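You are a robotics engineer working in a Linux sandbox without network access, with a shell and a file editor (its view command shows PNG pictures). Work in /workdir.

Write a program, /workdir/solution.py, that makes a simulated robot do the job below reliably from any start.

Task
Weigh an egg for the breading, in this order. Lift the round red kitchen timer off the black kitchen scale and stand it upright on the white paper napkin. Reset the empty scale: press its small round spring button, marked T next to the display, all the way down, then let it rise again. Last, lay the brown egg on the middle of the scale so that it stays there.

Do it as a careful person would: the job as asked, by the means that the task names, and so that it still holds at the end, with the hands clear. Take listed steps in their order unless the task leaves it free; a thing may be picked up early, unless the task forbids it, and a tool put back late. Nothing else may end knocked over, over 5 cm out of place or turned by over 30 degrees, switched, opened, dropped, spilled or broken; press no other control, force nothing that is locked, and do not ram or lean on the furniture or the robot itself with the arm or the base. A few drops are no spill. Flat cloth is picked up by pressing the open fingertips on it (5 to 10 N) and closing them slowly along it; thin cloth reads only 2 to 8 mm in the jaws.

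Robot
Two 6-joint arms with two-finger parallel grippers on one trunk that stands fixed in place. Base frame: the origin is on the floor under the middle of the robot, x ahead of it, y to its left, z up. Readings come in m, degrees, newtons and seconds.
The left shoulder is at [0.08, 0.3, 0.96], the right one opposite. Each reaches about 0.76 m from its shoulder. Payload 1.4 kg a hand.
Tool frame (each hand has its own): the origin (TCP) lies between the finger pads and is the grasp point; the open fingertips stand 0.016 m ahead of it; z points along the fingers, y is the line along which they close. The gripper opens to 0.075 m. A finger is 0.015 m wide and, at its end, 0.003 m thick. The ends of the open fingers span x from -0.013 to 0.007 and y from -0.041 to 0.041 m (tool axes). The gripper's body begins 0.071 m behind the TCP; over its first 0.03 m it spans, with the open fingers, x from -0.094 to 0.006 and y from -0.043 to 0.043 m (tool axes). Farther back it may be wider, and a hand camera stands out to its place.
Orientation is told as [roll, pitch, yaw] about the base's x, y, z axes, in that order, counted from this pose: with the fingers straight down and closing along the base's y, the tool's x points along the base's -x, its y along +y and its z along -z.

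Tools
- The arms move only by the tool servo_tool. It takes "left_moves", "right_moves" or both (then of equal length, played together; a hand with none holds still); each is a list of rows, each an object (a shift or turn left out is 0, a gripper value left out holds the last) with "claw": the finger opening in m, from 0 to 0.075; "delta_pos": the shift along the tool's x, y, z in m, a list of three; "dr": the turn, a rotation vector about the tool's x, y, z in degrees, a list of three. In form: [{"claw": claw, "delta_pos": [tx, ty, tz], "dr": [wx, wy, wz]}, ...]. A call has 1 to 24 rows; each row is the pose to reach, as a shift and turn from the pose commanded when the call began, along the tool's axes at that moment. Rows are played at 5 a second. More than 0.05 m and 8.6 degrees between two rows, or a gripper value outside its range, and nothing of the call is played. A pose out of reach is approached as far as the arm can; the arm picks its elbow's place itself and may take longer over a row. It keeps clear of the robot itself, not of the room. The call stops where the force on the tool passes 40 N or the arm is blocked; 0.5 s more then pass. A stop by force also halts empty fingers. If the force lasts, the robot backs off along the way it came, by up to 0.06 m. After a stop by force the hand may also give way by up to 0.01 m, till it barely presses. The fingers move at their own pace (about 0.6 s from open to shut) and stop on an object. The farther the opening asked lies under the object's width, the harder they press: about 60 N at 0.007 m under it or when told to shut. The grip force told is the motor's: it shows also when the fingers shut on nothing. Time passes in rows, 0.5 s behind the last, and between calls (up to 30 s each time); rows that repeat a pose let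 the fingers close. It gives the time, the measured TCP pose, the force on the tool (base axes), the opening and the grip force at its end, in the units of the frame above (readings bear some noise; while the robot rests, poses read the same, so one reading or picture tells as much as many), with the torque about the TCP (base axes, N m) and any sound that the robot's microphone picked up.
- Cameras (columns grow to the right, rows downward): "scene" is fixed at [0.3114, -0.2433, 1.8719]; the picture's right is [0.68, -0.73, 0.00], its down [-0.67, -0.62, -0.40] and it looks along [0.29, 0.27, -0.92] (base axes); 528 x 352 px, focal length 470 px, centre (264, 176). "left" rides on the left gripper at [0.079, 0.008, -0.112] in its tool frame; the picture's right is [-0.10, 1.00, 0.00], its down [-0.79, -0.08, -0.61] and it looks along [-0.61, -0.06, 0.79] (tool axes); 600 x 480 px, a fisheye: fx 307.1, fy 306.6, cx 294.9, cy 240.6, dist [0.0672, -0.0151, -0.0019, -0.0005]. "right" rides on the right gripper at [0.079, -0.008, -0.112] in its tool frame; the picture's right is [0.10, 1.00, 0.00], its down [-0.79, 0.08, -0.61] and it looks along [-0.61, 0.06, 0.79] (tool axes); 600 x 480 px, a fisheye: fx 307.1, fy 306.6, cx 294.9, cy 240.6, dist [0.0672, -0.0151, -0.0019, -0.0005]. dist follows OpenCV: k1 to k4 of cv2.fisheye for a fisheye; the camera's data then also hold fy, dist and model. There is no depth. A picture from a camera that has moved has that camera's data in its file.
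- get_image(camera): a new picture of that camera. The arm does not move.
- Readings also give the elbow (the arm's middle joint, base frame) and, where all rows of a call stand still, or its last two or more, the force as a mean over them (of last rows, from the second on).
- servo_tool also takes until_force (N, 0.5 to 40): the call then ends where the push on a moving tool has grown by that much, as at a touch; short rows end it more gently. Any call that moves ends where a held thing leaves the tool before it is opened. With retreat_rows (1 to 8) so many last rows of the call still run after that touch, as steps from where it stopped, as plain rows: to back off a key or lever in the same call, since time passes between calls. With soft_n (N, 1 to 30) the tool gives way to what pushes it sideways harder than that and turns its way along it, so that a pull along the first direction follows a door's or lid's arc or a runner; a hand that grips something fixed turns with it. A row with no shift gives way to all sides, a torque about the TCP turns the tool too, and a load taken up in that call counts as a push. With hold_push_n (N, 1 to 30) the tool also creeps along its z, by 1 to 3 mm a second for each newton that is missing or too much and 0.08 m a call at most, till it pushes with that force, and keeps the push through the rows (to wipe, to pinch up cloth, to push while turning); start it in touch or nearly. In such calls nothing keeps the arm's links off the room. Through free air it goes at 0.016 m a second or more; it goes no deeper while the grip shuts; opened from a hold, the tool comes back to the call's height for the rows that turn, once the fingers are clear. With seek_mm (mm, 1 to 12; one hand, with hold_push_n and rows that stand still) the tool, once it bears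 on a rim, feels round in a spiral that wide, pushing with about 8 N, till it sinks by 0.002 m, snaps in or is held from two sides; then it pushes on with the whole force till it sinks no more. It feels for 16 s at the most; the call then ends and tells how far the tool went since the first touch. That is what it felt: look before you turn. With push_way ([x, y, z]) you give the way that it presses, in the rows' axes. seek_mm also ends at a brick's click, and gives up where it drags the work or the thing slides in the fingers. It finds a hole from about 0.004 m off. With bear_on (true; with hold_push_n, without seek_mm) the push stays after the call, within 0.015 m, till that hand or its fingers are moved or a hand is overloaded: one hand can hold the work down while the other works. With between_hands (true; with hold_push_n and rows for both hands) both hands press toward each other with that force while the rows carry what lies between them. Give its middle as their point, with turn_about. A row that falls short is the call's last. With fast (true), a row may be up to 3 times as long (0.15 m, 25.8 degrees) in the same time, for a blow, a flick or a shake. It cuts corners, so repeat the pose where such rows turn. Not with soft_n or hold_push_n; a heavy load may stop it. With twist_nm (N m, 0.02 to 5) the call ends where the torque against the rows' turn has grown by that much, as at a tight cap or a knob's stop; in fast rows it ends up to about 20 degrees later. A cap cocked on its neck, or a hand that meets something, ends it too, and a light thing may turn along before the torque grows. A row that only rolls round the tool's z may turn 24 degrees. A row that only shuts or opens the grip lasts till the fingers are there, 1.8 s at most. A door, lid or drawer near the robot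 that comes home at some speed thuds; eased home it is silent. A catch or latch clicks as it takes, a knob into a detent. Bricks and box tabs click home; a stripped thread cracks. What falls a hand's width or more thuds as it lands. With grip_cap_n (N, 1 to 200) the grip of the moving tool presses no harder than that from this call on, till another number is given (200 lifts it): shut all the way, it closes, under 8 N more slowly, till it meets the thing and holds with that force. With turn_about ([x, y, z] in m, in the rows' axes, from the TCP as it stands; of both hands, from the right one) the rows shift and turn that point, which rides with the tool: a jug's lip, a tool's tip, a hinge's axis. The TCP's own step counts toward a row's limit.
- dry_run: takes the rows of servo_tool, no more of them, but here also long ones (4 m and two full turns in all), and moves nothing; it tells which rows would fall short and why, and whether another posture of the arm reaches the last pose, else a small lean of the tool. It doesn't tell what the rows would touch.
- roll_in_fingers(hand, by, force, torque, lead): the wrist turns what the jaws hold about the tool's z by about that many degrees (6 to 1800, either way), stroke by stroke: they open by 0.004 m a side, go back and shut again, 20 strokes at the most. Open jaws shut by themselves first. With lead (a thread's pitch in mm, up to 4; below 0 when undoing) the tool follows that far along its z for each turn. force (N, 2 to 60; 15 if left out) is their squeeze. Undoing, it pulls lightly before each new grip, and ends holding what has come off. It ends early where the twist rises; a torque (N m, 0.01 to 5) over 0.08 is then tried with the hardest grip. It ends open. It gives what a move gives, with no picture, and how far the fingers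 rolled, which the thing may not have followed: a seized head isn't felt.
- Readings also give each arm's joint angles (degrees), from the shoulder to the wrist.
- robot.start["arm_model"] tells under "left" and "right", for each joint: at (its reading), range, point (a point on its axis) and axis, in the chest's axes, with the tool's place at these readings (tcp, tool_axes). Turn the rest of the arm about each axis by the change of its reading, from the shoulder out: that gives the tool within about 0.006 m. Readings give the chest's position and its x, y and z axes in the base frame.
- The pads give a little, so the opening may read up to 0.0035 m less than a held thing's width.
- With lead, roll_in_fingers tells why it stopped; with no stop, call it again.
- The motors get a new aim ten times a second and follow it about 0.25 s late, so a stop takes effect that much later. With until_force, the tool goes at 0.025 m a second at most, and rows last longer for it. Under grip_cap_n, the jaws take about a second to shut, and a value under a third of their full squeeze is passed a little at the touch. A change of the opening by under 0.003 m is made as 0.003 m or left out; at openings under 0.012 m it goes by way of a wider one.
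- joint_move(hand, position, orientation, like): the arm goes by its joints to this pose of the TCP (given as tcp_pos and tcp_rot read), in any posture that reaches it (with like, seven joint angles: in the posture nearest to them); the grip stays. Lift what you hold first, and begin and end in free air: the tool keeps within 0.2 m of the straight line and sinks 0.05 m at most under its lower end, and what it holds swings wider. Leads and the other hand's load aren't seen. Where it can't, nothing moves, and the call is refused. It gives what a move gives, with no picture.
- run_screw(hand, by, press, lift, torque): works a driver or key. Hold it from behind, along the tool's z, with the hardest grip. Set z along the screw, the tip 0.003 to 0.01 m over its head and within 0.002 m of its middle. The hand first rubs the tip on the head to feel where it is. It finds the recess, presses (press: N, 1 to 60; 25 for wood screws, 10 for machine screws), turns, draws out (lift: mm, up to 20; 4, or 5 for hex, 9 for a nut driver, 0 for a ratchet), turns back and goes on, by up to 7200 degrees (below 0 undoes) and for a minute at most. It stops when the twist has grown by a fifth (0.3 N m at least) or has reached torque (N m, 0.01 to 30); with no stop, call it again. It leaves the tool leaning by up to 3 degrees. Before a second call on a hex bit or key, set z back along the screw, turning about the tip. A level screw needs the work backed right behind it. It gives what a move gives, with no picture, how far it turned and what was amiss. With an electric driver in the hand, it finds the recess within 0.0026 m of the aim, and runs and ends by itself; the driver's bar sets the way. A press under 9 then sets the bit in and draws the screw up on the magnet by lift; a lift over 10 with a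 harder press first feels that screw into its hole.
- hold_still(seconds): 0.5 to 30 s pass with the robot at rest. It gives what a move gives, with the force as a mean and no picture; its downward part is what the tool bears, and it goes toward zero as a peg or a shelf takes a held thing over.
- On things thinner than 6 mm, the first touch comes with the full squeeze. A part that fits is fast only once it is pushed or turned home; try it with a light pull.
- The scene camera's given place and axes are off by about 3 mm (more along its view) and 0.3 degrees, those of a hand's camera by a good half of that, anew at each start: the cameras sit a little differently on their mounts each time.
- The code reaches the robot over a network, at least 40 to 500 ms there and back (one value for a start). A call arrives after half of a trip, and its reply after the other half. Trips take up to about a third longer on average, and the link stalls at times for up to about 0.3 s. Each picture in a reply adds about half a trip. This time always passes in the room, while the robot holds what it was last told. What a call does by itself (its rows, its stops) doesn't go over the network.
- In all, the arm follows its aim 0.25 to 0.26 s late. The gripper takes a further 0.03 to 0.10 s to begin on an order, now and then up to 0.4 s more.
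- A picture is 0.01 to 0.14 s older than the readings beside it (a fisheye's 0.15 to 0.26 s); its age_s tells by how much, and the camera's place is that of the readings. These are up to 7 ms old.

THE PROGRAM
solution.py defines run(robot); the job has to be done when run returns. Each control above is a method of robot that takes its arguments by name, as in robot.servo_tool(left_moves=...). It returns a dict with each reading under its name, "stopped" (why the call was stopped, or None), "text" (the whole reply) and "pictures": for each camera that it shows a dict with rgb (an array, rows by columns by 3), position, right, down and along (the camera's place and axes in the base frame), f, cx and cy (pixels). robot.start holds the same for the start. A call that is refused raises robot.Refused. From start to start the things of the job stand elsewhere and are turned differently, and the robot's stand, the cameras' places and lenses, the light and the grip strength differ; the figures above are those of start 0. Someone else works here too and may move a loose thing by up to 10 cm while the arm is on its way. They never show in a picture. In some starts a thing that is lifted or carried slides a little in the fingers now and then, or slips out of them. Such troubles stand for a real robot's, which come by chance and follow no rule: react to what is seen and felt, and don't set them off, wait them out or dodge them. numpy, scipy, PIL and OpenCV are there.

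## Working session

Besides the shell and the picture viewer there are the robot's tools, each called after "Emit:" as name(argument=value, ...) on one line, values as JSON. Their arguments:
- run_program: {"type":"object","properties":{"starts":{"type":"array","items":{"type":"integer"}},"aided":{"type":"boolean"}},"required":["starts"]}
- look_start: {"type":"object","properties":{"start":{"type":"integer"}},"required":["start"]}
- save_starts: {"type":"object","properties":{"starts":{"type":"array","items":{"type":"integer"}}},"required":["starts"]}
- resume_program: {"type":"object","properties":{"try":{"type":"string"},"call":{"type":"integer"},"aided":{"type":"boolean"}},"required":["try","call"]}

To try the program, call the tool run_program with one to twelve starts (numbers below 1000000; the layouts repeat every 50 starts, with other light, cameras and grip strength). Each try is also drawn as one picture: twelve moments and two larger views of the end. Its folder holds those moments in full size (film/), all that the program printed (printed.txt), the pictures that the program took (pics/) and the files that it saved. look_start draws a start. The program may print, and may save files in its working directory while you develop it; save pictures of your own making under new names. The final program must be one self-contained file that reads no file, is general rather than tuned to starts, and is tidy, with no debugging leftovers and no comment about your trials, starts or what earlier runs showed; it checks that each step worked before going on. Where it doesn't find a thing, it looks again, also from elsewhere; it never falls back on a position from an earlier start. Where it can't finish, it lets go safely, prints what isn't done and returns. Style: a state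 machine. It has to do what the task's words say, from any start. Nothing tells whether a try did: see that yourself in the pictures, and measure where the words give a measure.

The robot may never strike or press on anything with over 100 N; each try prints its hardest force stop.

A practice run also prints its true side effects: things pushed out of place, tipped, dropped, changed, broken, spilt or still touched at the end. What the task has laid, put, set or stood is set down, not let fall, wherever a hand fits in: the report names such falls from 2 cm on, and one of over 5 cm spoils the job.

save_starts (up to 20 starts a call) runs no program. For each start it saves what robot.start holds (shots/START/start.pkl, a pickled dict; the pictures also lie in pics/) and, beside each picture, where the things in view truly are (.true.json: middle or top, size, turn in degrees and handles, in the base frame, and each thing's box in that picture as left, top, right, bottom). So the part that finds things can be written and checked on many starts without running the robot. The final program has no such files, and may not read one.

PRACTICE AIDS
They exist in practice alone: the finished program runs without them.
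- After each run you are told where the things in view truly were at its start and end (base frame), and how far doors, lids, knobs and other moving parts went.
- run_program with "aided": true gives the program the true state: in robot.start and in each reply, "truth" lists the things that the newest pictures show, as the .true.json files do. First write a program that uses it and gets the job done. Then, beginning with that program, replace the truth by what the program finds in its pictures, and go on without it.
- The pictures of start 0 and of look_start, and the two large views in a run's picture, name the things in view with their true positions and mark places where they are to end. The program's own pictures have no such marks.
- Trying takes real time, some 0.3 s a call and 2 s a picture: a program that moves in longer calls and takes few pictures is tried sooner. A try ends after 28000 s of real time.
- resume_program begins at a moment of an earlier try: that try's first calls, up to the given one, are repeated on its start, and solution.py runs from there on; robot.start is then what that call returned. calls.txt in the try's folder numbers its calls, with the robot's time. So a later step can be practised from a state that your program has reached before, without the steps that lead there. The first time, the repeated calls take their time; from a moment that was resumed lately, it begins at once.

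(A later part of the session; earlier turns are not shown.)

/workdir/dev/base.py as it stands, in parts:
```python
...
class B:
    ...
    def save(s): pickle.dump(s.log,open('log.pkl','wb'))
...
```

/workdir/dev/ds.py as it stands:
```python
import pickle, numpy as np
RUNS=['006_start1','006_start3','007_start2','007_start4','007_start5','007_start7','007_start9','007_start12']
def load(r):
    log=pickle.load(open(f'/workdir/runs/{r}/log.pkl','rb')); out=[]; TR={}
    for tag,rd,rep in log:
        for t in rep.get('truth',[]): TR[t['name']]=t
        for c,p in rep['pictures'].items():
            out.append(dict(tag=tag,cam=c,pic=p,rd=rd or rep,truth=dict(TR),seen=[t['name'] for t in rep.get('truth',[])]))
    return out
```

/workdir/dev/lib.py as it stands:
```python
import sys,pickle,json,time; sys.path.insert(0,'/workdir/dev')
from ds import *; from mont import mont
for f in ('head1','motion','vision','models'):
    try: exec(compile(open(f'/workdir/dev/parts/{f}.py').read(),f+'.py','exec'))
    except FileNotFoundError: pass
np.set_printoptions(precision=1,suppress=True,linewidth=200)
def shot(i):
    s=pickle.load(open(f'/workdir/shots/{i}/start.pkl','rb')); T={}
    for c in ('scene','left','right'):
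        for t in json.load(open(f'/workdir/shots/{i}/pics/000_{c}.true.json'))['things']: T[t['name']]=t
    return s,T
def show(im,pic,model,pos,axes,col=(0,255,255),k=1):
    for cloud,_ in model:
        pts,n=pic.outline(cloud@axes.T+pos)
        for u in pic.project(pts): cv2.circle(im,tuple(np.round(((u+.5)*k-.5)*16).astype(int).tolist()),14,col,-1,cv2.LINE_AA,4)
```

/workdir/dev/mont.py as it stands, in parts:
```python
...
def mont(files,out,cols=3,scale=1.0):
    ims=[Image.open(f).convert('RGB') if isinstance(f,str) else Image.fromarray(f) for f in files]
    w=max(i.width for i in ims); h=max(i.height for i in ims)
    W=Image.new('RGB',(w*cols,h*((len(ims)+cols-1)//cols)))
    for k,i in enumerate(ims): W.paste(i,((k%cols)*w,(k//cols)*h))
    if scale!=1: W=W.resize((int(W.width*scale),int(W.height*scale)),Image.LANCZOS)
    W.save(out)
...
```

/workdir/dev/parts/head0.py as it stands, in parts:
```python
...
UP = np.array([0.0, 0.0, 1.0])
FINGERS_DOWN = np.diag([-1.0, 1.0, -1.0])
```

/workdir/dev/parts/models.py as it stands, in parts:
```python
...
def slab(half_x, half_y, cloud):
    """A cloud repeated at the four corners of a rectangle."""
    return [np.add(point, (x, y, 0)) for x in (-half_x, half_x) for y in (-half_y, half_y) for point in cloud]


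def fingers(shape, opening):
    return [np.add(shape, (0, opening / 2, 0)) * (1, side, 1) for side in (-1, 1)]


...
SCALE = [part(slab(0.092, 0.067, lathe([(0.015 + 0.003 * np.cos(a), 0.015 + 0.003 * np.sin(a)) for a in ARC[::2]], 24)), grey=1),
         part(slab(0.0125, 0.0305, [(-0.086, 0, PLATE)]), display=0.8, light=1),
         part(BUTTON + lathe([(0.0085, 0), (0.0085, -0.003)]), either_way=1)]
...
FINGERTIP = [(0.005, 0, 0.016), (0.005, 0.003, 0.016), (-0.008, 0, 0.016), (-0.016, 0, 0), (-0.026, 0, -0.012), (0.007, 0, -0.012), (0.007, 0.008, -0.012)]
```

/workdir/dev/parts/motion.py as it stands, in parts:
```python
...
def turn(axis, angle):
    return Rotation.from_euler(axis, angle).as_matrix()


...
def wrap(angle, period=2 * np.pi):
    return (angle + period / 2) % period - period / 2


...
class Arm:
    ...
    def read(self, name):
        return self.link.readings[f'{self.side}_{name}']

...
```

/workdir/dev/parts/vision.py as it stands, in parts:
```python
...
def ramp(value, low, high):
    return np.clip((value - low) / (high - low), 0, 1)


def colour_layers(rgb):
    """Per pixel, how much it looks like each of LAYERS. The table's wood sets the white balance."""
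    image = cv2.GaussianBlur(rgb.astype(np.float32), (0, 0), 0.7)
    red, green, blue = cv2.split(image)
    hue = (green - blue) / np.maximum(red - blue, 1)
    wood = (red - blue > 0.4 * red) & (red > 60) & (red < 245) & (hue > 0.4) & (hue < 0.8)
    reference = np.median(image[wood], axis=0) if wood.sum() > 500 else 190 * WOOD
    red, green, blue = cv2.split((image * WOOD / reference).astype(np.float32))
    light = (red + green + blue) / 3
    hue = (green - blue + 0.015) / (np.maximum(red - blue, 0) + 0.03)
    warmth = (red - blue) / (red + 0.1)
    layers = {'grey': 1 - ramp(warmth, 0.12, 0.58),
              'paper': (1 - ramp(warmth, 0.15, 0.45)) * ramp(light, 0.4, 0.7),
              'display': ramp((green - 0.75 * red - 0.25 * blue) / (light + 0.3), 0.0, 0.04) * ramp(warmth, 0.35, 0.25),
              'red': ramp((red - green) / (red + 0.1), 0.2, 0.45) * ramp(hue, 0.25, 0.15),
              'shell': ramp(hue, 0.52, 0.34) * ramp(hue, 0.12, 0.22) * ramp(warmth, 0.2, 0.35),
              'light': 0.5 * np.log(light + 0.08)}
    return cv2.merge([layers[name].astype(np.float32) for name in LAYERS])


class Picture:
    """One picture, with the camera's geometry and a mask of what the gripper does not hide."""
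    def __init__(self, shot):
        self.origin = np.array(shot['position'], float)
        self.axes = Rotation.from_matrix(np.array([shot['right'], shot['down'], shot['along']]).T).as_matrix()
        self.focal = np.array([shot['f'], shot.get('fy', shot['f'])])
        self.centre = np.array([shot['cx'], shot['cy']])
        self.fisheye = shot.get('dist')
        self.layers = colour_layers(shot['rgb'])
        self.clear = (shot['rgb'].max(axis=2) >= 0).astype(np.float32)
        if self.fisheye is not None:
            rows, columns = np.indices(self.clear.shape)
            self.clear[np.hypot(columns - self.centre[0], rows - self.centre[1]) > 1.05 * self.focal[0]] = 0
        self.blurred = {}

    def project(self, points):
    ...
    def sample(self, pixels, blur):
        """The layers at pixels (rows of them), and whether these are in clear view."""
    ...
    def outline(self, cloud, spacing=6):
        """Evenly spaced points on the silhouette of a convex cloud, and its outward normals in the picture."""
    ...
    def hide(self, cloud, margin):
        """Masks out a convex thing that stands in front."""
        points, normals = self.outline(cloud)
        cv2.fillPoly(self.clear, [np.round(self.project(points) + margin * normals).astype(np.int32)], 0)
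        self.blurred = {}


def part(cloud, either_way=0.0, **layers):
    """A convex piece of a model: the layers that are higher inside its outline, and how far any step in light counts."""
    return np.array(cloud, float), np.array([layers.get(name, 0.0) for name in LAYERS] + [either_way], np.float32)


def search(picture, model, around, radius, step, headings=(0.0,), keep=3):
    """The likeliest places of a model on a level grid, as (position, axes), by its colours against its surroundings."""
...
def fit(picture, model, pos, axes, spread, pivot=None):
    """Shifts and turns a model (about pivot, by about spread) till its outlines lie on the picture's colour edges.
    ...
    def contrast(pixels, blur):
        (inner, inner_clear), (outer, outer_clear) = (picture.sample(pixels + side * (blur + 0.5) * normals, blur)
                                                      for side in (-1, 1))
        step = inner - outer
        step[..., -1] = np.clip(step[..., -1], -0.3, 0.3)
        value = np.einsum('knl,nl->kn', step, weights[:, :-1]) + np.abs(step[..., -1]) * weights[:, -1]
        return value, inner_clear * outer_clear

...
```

View /workdir/pics/m.png

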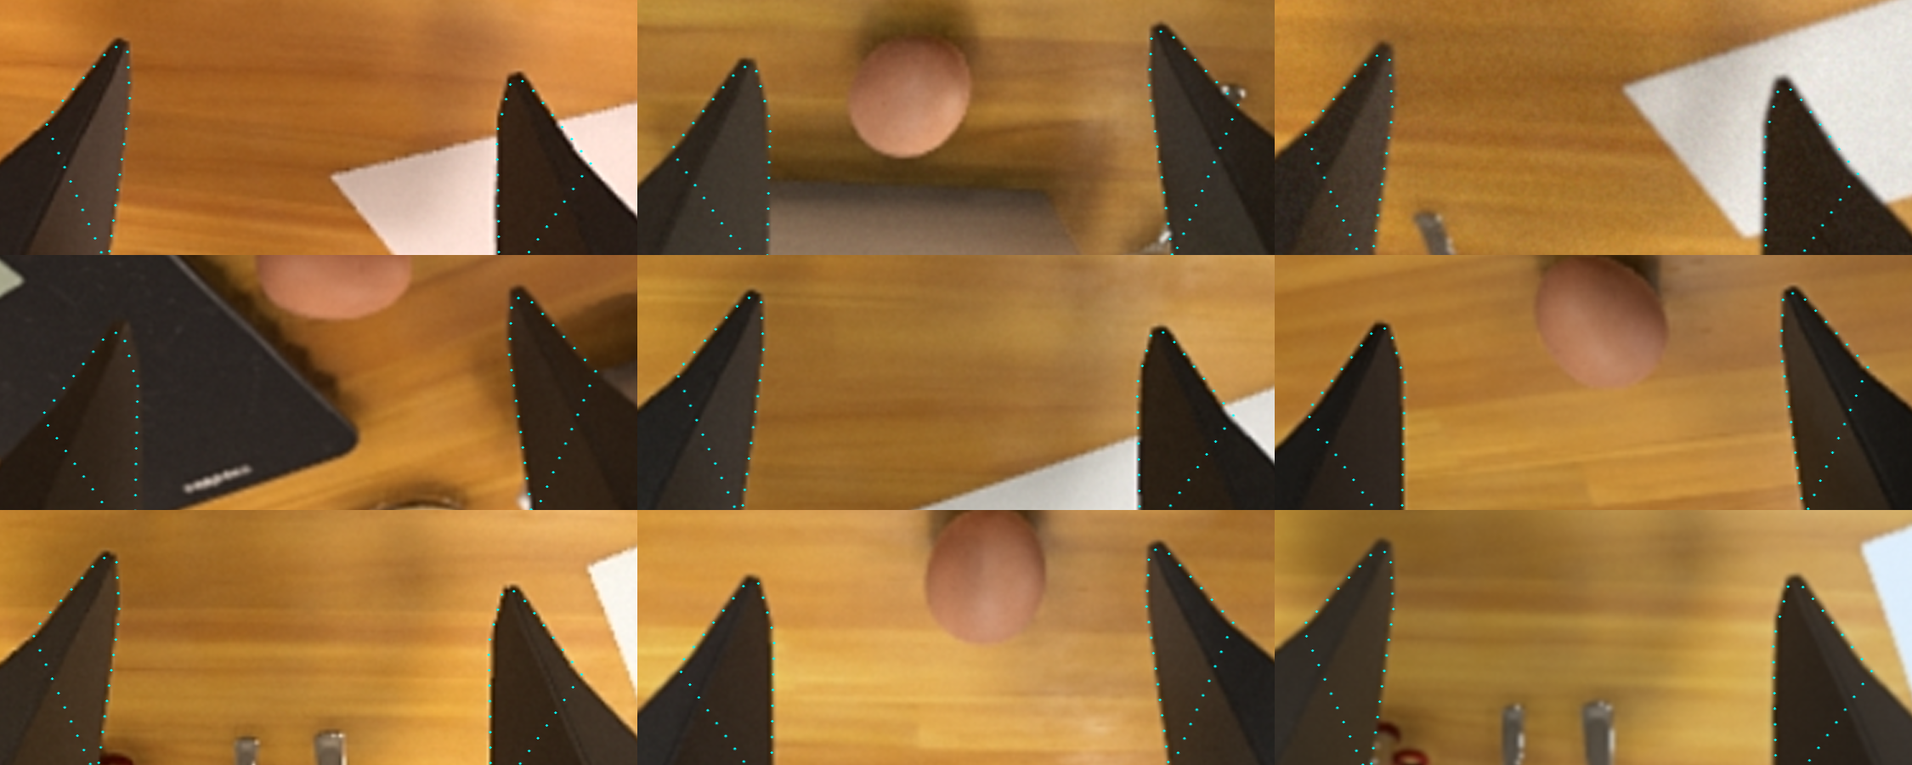

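```bash
cd /workdir; python3 - <<'EOF'
s=open('dev/parts/vision.py').read()
s=s.replace("np.array([shot['cx'], shot['cy']])","np.array([shot['cx'], shot['cy']]) - 0.5")
s=s.replace("step[..., -1] = np.clip(step[..., -1], -0.3, 0.3)","step[..., -1] = 0.3 * np.tanh(step[..., -1] / 0.3)")
s=s.replace("ramp(warmth, 0.2, 0.35),","ramp(warmth, 0.2, 0.35) * ramp(light, 0.1, 0.25),")
open('dev/parts/vision.py','w').write(s)
EOF
cat > dev/t8.py <<'EOF'
exec(open('/workdir/dev/lib.py').read())
ims=[]
for i in range(20):
    s,T=shot(i); pic=Picture(s['pictures']['scene']); im=cv2.resize(s['pictures']['scene']['rgb'],None,fx=1.25,fy=1.25); line=f'{i:2d}'
    for name,M,z,step,hs,spread in (('kitchen scale',SCALE,0,.012,np.radians(np.arange(0,360,12)),[.01,.01,0,0,0,.1]),('paper napkin',NAPKIN,0,.02,np.radians(np.arange(0,180,20)),[.015,.015,0,0,0,.2]),('kitchen timer',TIMER,PLATE,.01,[0],[.008,.008,0,0,0,0]),('egg',EGG,.021,.008,[0,np.pi/2],[.006,.006,0,0,0,.8])):
        t=time.time(); c=search(pic,M,np.array([.55,0,TABLE+z]),.5,step,hs); p,R,sc=c[0]
        q,Q,sup,seen=fit(pic,M,p,R,spread); show(im,pic,M,q,Q,k=1.25)
        ye=np.degrees(np.arctan2(Q[1,0],Q[0,0]))
        if name=='egg': ye=wrap(ye-T[name]['yaw'],180)
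        line+=f" | {(q-T[name]['centre'])[:2]*1e3} y{ye:.0f} {sc:.2f}/{c[1][2]:.2f} {np.round(sup*100).astype(int)} {time.time()-t:.1f}s"
    print(line); ims.append(im)
mont(ims[:9],'/workdir/pics/m.png',3,1)
EOF
python3 dev/t8.py
```

```text
 0 | [-2.   0.3] y0 1.39/0.77 [100 100 100] 1.1s | [0.1 1. ] y123 0.94/0.56 [100] 0.1s | [-2.   1.9] y0 0.94/0.55 [100  25] 0.1s | [-5.9  1.3] y9 0.82/0.32 [100] 0.1s
 1 | [-0.6  4.7] y1 1.39/0.79 [100 100 100] 1.1s | [2.3 4.8] y123 0.93/0.54 [100] 0.1s | [0.3 2.7] y0 0.95/0.46 [100  29] 0.1s | [-1.1  3.1] y-1 0.79/0.59 [100] 0.1s
 2 | [ 1.1 -1.4] y0 1.36/0.77 [100 100 100] 1.1s | [ 3.  -0.1] y123 0.77/0.55 [100] 0.1s | [ 1.3 -0.5] y0 0.98/0.45 [100  38] 0.1s | [ 0.9 -1. ] y-7 0.72/0.33 [100] 0.1s
 3 | [2.1 3. ] y1 1.45/0.82 [100 100 100] 1.2s | [3.1 3.1] y123 0.76/0.54 [100] 0.1s | [3.2 0.5] y0 0.94/0.18 [100  29] 0.1s | [ 1.7 -0. ] y1 0.74/0.37 [100] 0.1s
 4 | [-8.9  7.7] y-1 1.45/0.82 [100 100 100] 1.1s | [-7.5  9.6] y123 0.95/0.50 [100] 0.1s | [-7.8 10.1] y0 0.97/0.38 [100  92] 0.1s | [-7.4 10.5] y-4 0.71/0.23 [100] 0.1s
 5 | [-3.7  0.6] y-0 1.25/0.79 [100 100 100] 1.1s | [-2.8  2.9] y123 0.73/0.61 [100] 0.1s | [-3.4  1.3] y0 0.81/0.16 [100 100] 0.1s | [-5.8  2.4] y16 0.70/0.40 [100] 0.1s
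 6 | [2. 2.] y1 1.43/0.85 [100 100 100] 1.2s | [2.5 2.6] y123 0.93/0.51 [100] 0.1s | [ 3.9 -0.5] y0 0.94/0.35 [100  67] 0.1s | [ 2.5 -1.1] y-6 0.68/0.43 [100] 0.1s
 7 | [ 0.8 -1. ] y-0 1.53/0.76 [100 100 100] 1.1s | [1.1 0.7] y123 0.83/0.57 [100] 0.1s | [1.1 1.2] y0 0.96/0.31 [100 100] 0.1s | [ 2.  -0.9] y15 0.56/0.32 [100] 0.1s
 8 | [-7.2 -4.4] y0 1.33/0.76 [100 100 100] 0.9s | [-4.4 -1.7] y123 0.82/0.53 [100] 0.1s | [-7.6 -2.4] y0 0.96/0.52 [100  79] 0.1s | [-8.  -5.2] y-16 0.61/0.23 [100] 0.1s
 9 | [-1.5 -0.1] y0 1.37/0.73 [100 100 100] 1.0s | [ -0.6 -19.9] y34 0.76/0.73 [48] 0.1s | [-0.9  1.1] y0 0.95/0.10 [100 100] 0.1s | [-4.1  0. ] y-3 0.77/0.38 [100] 0.1s
10 | [ 0.7 -2.3] y0 1.42/0.74 [100 100 100] 1.0s | [ 2.2 -1.6] y123 0.93/0.49 [100] 0.1s | [ 1.5 -0.7] y0 0.95/0.42 [96 75] 0.1s | [-0.1 -1.3] y13 0.68/0.54 [100] 0.1s
11 | [3.6 4. ] y0 1.50/0.86 [100 100 100] 1.1s | [4.6 6.6] y123 0.77/0.53 [100] 0.1s | [1.8 2.7] y0 0.88/0.30 [100  38] 0.1s | [2.3 1. ] y-4 0.73/0.38 [100] 0.1s
12 | [-1.   5.2] y0 1.44/0.78 [100 100 100] 1.2s | [0.8 7.4] y123 0.85/0.53 [100] 0.1s | [0.2 3.7] y0 0.84/0.11 [100 100] 0.1s | [-2.3  4.9] y0 0.67/0.47 [100] 0.1s
13 | [-6.1  0.9] y0 1.31/0.77 [100 100 100] 1.0s | [-3.8  2.5] y123 0.86/0.75 [100] 0.1s | [-6.1  0.7] y0 0.84/0.10 [100 100] 0.1s | [-6.8  0.2] y-19 0.73/0.37 [100] 0.1s
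14 | [-5.1  4.3] y0 1.34/0.81 [100 100 100] 1.0s | [-2.6  5.6] y123 0.87/0.53 [100] 0.1s | [-4.3  6.6] y0 0.91/0.46 [100  96] 0.1s | [-5.7  5.4] y8 0.72/0.34 [100] 0.1s
15 | [ 7.2 -1.1] y1 1.24/0.80 [100 100 100] 1.1s | [ 8.7 -2.6] y122 0.82/0.54 [100] 0.1s | [ 9.9 -2.3] y0 0.86/0.07 [100 100] 0.1s | [11.3  0.5] y10 0.68/0.42 [100] 0.1s
16 | [4.6 3.3] y1 1.27/0.79 [100 100 100] 1.1s | [6.8 3. ] y123 0.76/0.61 [100] 0.1s | [5.8 1.2] y0 0.89/0.26 [100  12] 0.1s | [2.8 0.4] y0 0.63/0.45 [100] 0.1s
17 | [ 1.7 -1.2] y0 1.30/0.68 [100 100 100] 1.1s | [3.7 0.3] y123 0.78/0.69 [100] 0.1s | [ 2.8 -1.1] y0 0.89/0.05 [100 100] 0.1s | [ 4.1 -1.2] y7 0.73/0.38 [100] 0.1s
18 | [-2.3  4.5] y-0 1.35/0.79 [100 100 100] 1.0s | [-1.2  7.8] y123 0.80/0.52 [100] 0.1s | [-2.6  7.2] y0 0.96/0.19 [100  96] 0.1s | [-1.4  6.4] y-5 0.69/0.16 [100] 0.1s
19 | [ 4.9 -5.5] y0 1.35/0.71 [100 100 100] 1.1s | [ 6.4 -2.7] y123 0.87/0.52 [100] 0.1s | [ 3.8 -4. ] y0 0.87/0.27 [100 100] 0.1s | [ 4.8 -7.8] y1 0.69/0.40 [100] 0.1s
```

View /workdir/pics/m.png

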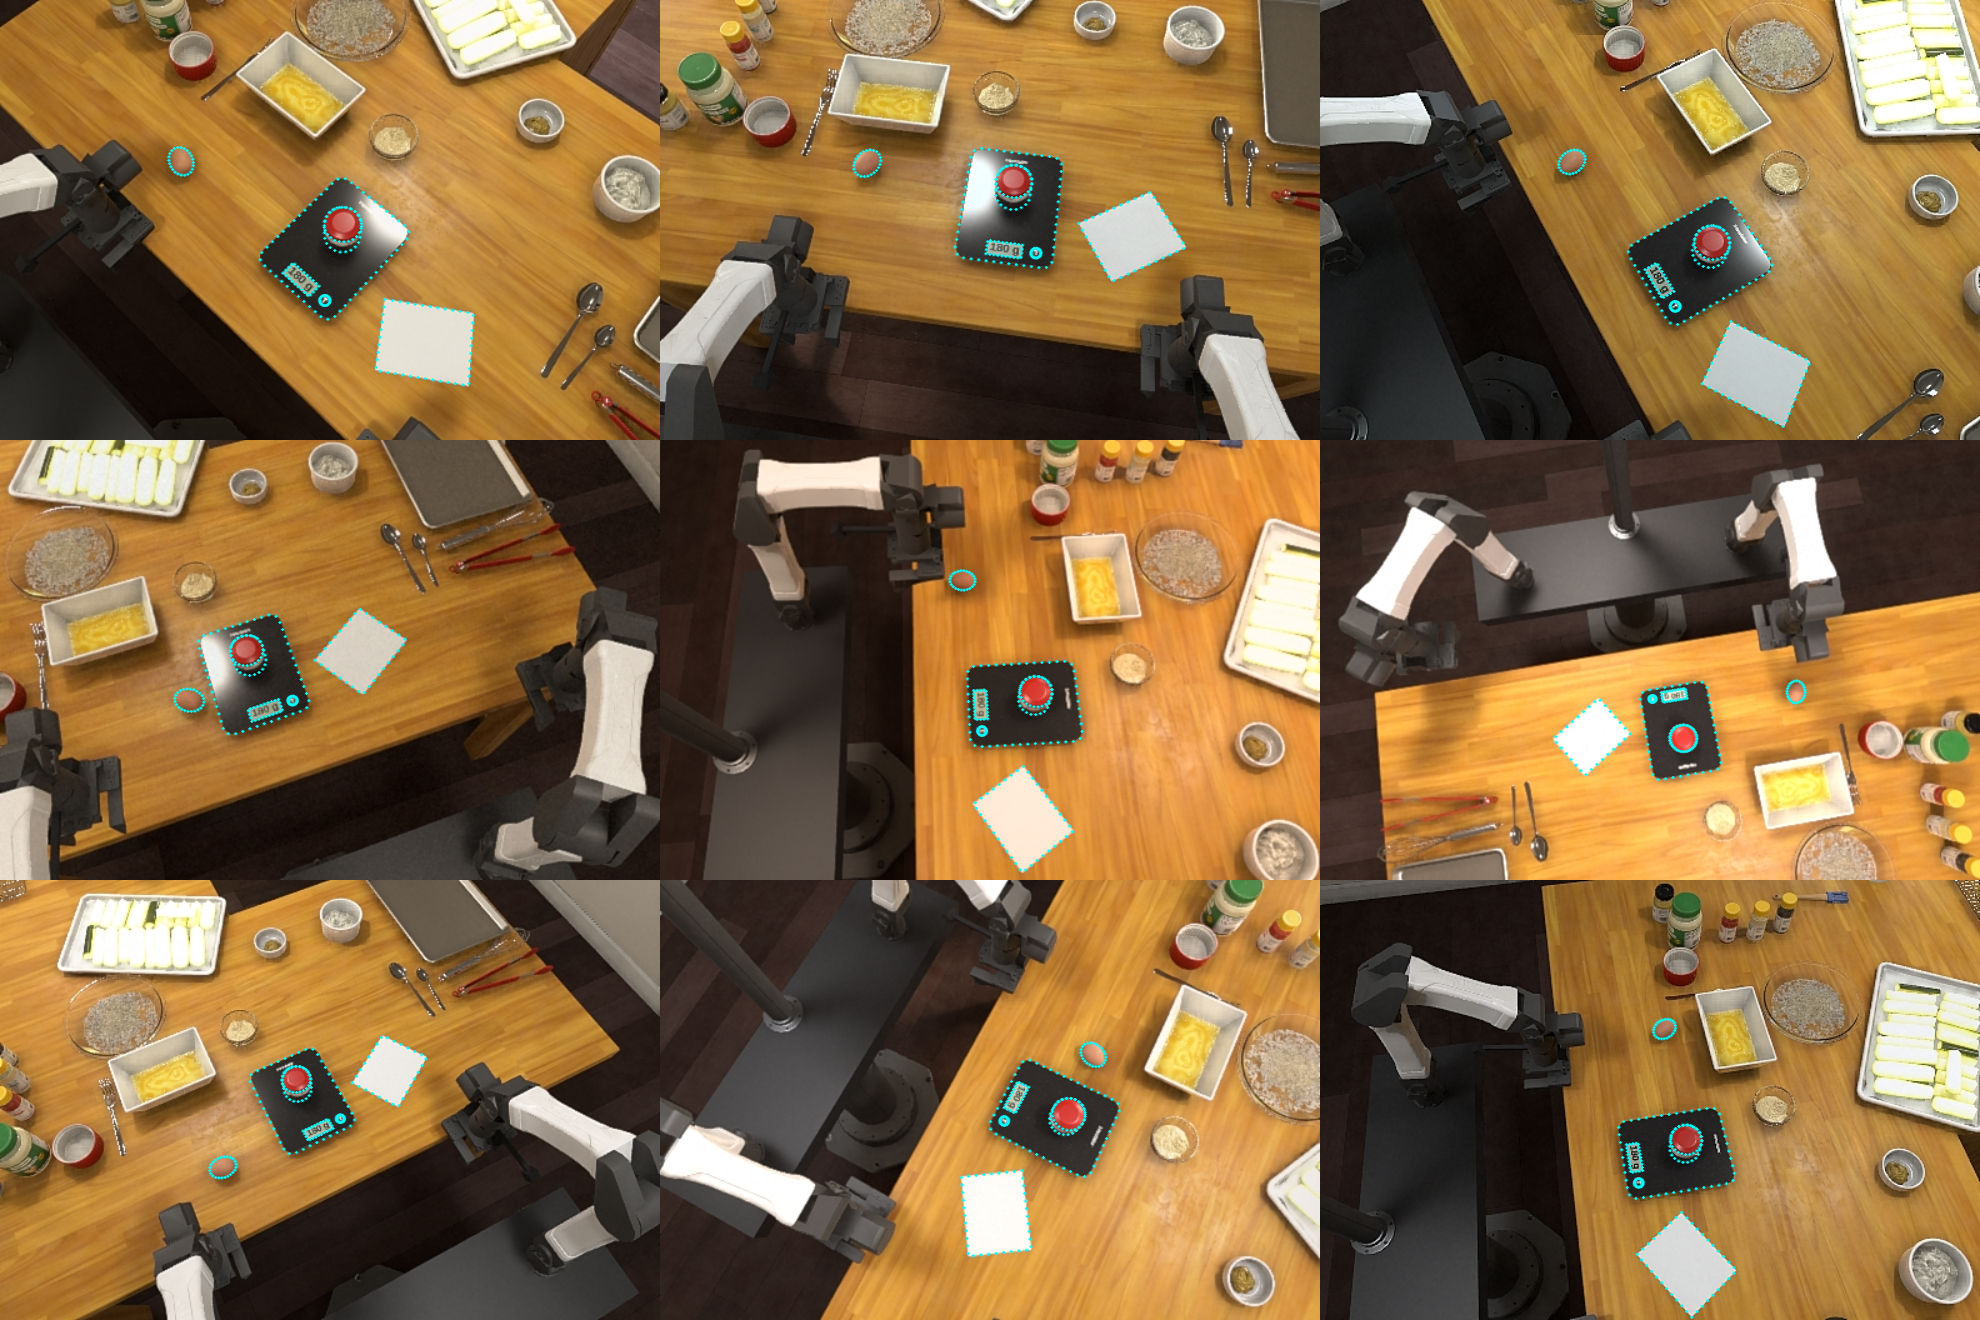

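```bash
cd /workdir; cat >> dev/parts/models.py <<'EOF'
FINGER = FINGERTIP + [(0.006, 0.025, -0.052), (0.008, 0.026, -0.068), (-0.06, 0, -0.06)]
PALM = slab(0.05, 0.065, [(-0.042, 0, -0.064), (-0.042, 0, -0.105)])
EOF
sed -i 's/^FINGERTIP = .*/FINGERTIP = [(0.005, 0, 0.0145), (0.005, 0.003, 0.0145), (-0.008, 0, 0.0145), (-0.016, 0, -0.0015), (-0.026, 0, -0.0135), (0.007, 0, -0.0135), (0.007, 0.008, -0.0135)]/' dev/parts/models.py
cat >> dev/lib.py <<'EOF'
def rpose(x):
    rd=x['rd']; s=x['cam']
    return np.array(rd[s+'_tcp_pos']),Rotation.from_euler('xyz',rd[s+'_tcp_rot'],degrees=True).as_matrix()@FINGERS_DOWN,rd[s+'_opening']
def mounts(d):
    out={}
    for tag,side in (('cal','right'),('egg0','left')):
        x=[x for x in d if x['tag']==tag][-1]; p,R,w=rpose(x)
        out[side]=-(fit(Picture(x['pic']),[part(f,light=-2) for f in fingers(FINGERTIP,w)],p,R,[.002]*3+[0]*3)[0]-p)@R
    return out
def handpic(x,m):
    p,R,w=rpose(x); pic=Picture(x['pic']); pic.origin=pic.origin+R@m[x['cam']]
    for c in fingers(FINGER,w)+[np.array(PALM)]: pic.hide(c@R.T+p,3)
    return pic,p,R
EOF
cat > dev/t9.py <<'EOF'
exec(open('/workdir/dev/lib.py').read())
ims=[]
for r in sys.argv[1:]:
    d=load(r); m=mounts(d)
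    for x in d:
        if x['cam']=='scene' or x['tag'] in('start','cal'): continue
        pic,p,R=handpic(x,m); S=np.array(x['truth']['kitchen scale']['centre'])-[0,0,.009]; t=time.time()
        q,Q,sup,seen=fit(pic,SCALE,S,np.eye(3),[.008]*3+[.05]*3,pivot=p)
        E=Q.T; true=S+E@(p-q); H=turn('z',np.arctan2(-R[0,1],R[1,1]))
        print(r,'%-11s'%x['tag'],'dp',(true-p)*1e3,'dR',Rotation.from_matrix(E).as_rotvec(degrees=True)@H,np.round(sup*100).astype(int),np.round(seen).astype(int),'%.2fs'%(time.time()-t))
        im=x['pic']['rgb'].copy(); im[pic.clear<.5]//=2; im[...,2][pic.clear<.5]+=60; show(im,pic,SCALE,q,Q); im=np.ascontiguousarray(im[::-1,::-1]); cv2.putText(im,x['tag'],(200,30),0,.9,(255,255,0),2); ims.append(im)
mont(ims[:24],'/workdir/pics/m.png',5,.66)
EOF
python3 dev/t9.py 007_start4
```

```text
007_start4 timer0      dp [ -3.  -11.4  -3.2] dR [ 1.8  3.1 -1.6] [ 90 100  54] [113  31  24] 0.12s
007_start4 timer1      dp [ -0.7 -11.1  -5.7] dR [ 1.8  3.1 -1.2] [ 88 100  54] [121  42  24] 0.13s
007_start4 timer1      dp [ -2.2 -11.1  -3.6] dR [ 1.5  2.8 -1.8] [ 87 100  54] [102  33  24] 0.12s
007_start4 timer2      dp [ -6.1 -11.7  -1.7] dR [ 0.9  3.2 -1.7] [87 87 83] [94 23 24] 0.12s
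007_start4 timer3      dp [ -0.9 -12.   -5. ] dR [ 1.7  2.9 -1.5] [ 87 100  36] [144  50  25] 0.15s
007_start4 timer_lift  dp [ -1.5 -11.1  -6.3] dR [ 1.6  3.  -1.5] [ 89 100  33] [144  49  24] 0.14s
007_start4 timer_over  dp [ -1.3 -19.1  -1.7] dR [ 2.5  3.5 -0.3] [100 100  33] [62 12 24] 0.12s
007_start4 timer_down  dp [-1.2  1.9 11.9] dR [-1.2  2.9 -0.7] [88 75 23] [59  8 24] 0.12s
007_start4 timer_left  dp [-1.3  3.8 12. ] dR [-1.   3.7 -0.3] [93 33 62] [54 24 24] 0.11s
007_start4 timer_away  dp [ -8.9 -11.8   3.9] dR [ 1.6  2.7 -2. ] [100  71  46] [63 24 24] 0.10s
007_start4 button0     dp [ -2.6 -12.3   0.1] dR [ 1.   3.2 -2.5] [100 100  54] [84 31 24] 0.11s
007_start4 button2     dp [ -4.1 -11.4  -1.9] dR [ 1.3  3.5 -1.8] [100  97  43] [92 34 14] 0.12s
007_start4 button3     dp [ -2.9 -13.7  -0.8] dR [ 1.2  3.5 -1.9] [100  82   0] [93 34 14] 0.12s
007_start4 egg0        dp [-4.7  6.8  2.5] dR [-1.4  1.   0.4] [100 100  25] [56 24 24] 0.09s
007_start4 egg1        dp [-7.2  8.8 -1.5] dR [-2.1  1.3  0.2] [ 95 100   0] [58 24 24] 0.10s
007_start4 egg2        dp [-6.2 10.3 -4.5] dR [-2.4  1.3  0.2] [91 92 64] [47 24 12] 0.10s
007_start4 egg3        dp [-6.4  9.1 -6.1] dR [-2.6  1.3  0.6] [100  78   0] [45  9  0] 0.10s
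007_start4 egg_lift    dp [-4.4 13.2 -2.3] dR [-2.2  1.7 -0.2] [ 98 100   0] [57 14  0] 0.10s
007_start4 egg_near    dp [-0.7  6.1 -2.8] dR [-0.9  1.5  0.6] [ 92 100   4] [127  58  24] 0.16s
007_start4 egg_down    dp [-0.   6.3 -3.5] dR [-1.2  1.1  0.5] [ 89 100   0] [102  47  24] 0.17s
007_start4 egg_left    dp [-1.6  5.  -2.7] dR [-0.7  1.7  0.4] [ 96 100   4] [122  51  24] 0.15s
```

View /workdir/pics/m.png

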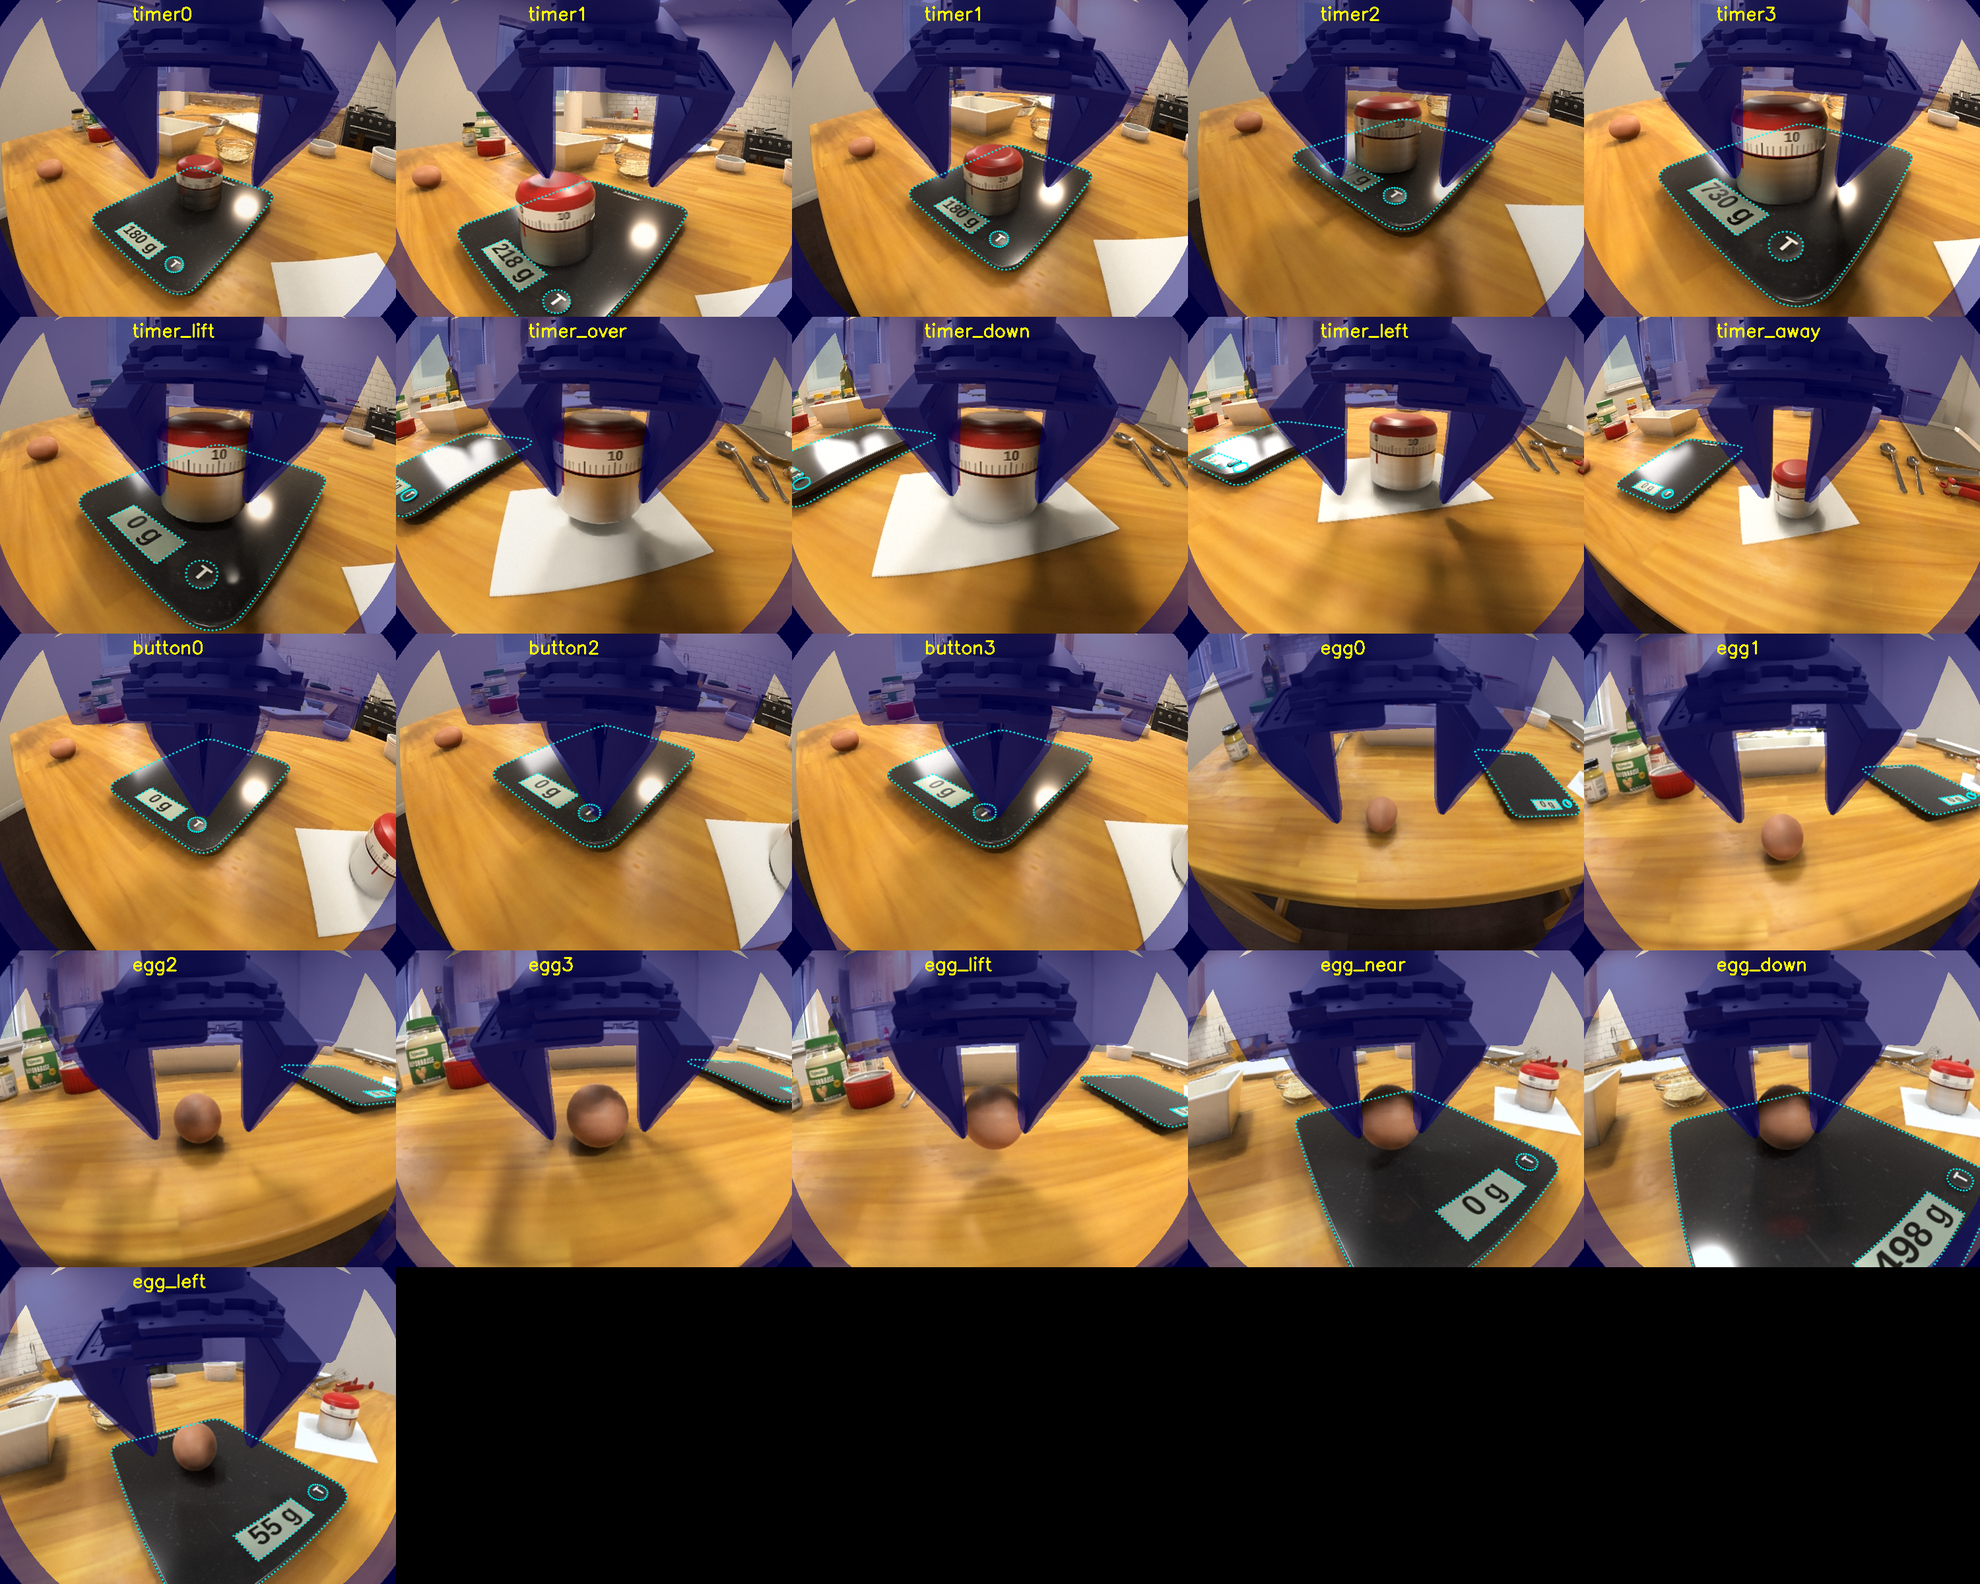

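```bash
cd /workdir; cat > dev/t10.py <<'EOF'
exec(open('/workdir/dev/lib.py').read())
stack=[];stackb=[]; RES=[]
res=.0002; gx=np.arange(-.125,-.045,res); gy=np.arange(-.1,.1,res)
G=np.stack([gx[::-1,None]+0*gy[None],gy[None,::-1]+0*gx[:,None],np.full((len(gx),len(gy)),PLATE)],-1)
for r in RUNS:
    d=load(r); m=mounts(d)
    for x in d:
        if x['tag'] not in('timer0','timer1','timer2','timer3','button0','button2','egg_near','egg_left','egg_down'): continue
        pic,p,R=handpic(x,m); S=np.array(x['truth']['kitchen scale']['centre'])-[0,0,.009]
        q,Q,sup,seen=fit(pic,SCALE[:2],S,np.eye(3),[.008]*3+[.05]*3,pivot=p)
        if x['tag'] in('button0','egg_near','timer0'):
            for st,dz in ((stack,0),(stackb,.003)):
                uv=pic.project((G+dz*UP)@Q.T+q).astype(np.float32); im=cv2.remap(x['pic']['rgb'],uv,None,cv2.INTER_LINEAR).astype(np.float32); im[cv2.remap(pic.clear,uv,None,cv2.INTER_LINEAR)<1]=np.nan; st.append(im)
        for k,(cloud,w) in enumerate(SCALE[:2]):
            pts,n=pic.outline(cloud@Q.T+q); uv=pic.project(pts); o=np.arange(-6,6.1,.25)
            a,ca=pic.sample(uv[:,None]+(o[None,:,None]-1.5)*n[:,None],1); b,cb=pic.sample(uv[:,None]+(o[None,:,None]+1.5)*n[:,None],1)
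            v=(a-b)@w[:-1]; ok=(ca*cb).min(1)>.99; ok&=v.max(1)>.25
            L=(pts-q)@Q; dist=norm(pts-pic.origin,axis=1)
            for i in np.flatnonzero(ok): RES.append((k,*L[i],o[v[i].argmax()],dist[i],(pic.origin[2]-pts[i,2])/dist[i],x['cam']=='left'))
RES=np.array(RES); np.save('/tmp/res.npy',RES)
for k,hx,hy,cx in ((0,.11,.085,0),(1,.0125,.0305,-.086)):
  for left in (0,1):
    A=RES[(RES[:,0]==k)&(RES[:,7]==left)]; X,Y=A[:,1]-cx,A[:,2]; mg=.02 if k==0 else .002
    for nm,s in (('front',(X<0)&(abs(Y)<hy-mg)),('back',(X>0)&(abs(Y)<hy-mg)),('right',(Y<0)&(abs(X)<hx-mg)),('left',(Y>0)&(abs(X)<hx-mg)),('corner',(abs(X)>hx-mg)&(abs(Y)>hy-mg))):
        if s.sum(): print(k,'LEFT' if left else 'RIGHT',nm,s.sum(),'px',np.percentile(A[s,4],[25,50,75]),'mm',np.percentile(A[s,4]*A[s,5]/.307,[25,50,75]))
ims=[]
for st in (stack,stackb):
    im=np.nan_to_num(np.nanmedian(st,0)); im=np.ascontiguousarray((255*(im/255)**.6).astype(np.uint8))
    f=lambda x,y:(int(round((gy[-1]-y)/res)),int(round((gx[-1]-x)/res)))
    cv2.rectangle(im,f(-.086-.0125,-.0305),f(-.086+.0125,.0305),(255,0,0),1); cv2.circle(im,f(-.086,-.055),int(.0085/res),(255,0,0),1); cv2.rectangle(im,f(-.11,-.085),f(0,.085),(255,0,0),1); ims.append(im)
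mont(ims,'/workdir/pics/m.png',1,1.5)
EOF
python3 dev/t10.py 2>&1 | grep -v Warn
```

```text
0 RIGHT front 1214 px [-1.2 -0.8 -0.2] mm [-0.6 -0.4 -0.2]
0 RIGHT back 527 px [-0.5  0.   0.2] mm [-0.4  0.   0.3]
0 RIGHT right 1265 px [-0.2  0.   0.5] mm [-0.1  0.   0.3]
0 RIGHT left 920 px [-0.2  0.   0.5] mm [-0.3  0.   0.5]
0 RIGHT corner 818 px [-1.2 -0.8  0. ] mm [-0.9 -0.4  0. ]
0 LEFT front 481 px [-1.  -0.8 -0.5] mm [-0.5 -0.4 -0.2]
0 LEFT back 233 px [0.  0.  0.2] mm [0.  0.  0.2]
0 LEFT right 636 px [-0.2  0.   0.2] mm [-0.2  0.   0.2]
0 LEFT left 814 px [-0.2  0.   0.2] mm [-0.1  0.   0.1]
0 LEFT corner 294 px [-1.  -0.5 -0.2] mm [-0.6 -0.3 -0.2]
1 RIGHT front 626 px [0.5 0.8 1.2] mm [0.2 0.5 0.7]
1 RIGHT back 665 px [-0.2  0.   0.2] mm [-0.2  0.   0.1]
1 RIGHT right 310 px [0.  0.2 0.4] mm [0.  0.1 0.2]
1 RIGHT left 263 px [0.5 0.8 1.2] mm [0.2 0.4 0.8]
1 RIGHT corner 188 px [-0.5 -0.1  0.3] mm [-0.3 -0.   0.2]
1 LEFT front 284 px [0.2 0.5 0.8] mm [0.1 0.2 0.3]
1 LEFT back 421 px [-0.2 -0.2  0. ] mm [-0.1 -0.1  0. ]
1 LEFT right 165 px [0.8 1.  1.2] mm [0.3 0.5 0.7]
1 LEFT left 181 px [-0.2  0.   0. ] mm [-0.1  0.   0. ]
1 LEFT corner 114 px [-0.5  0.   0.5] mm [-0.2  0.   0.2]
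```

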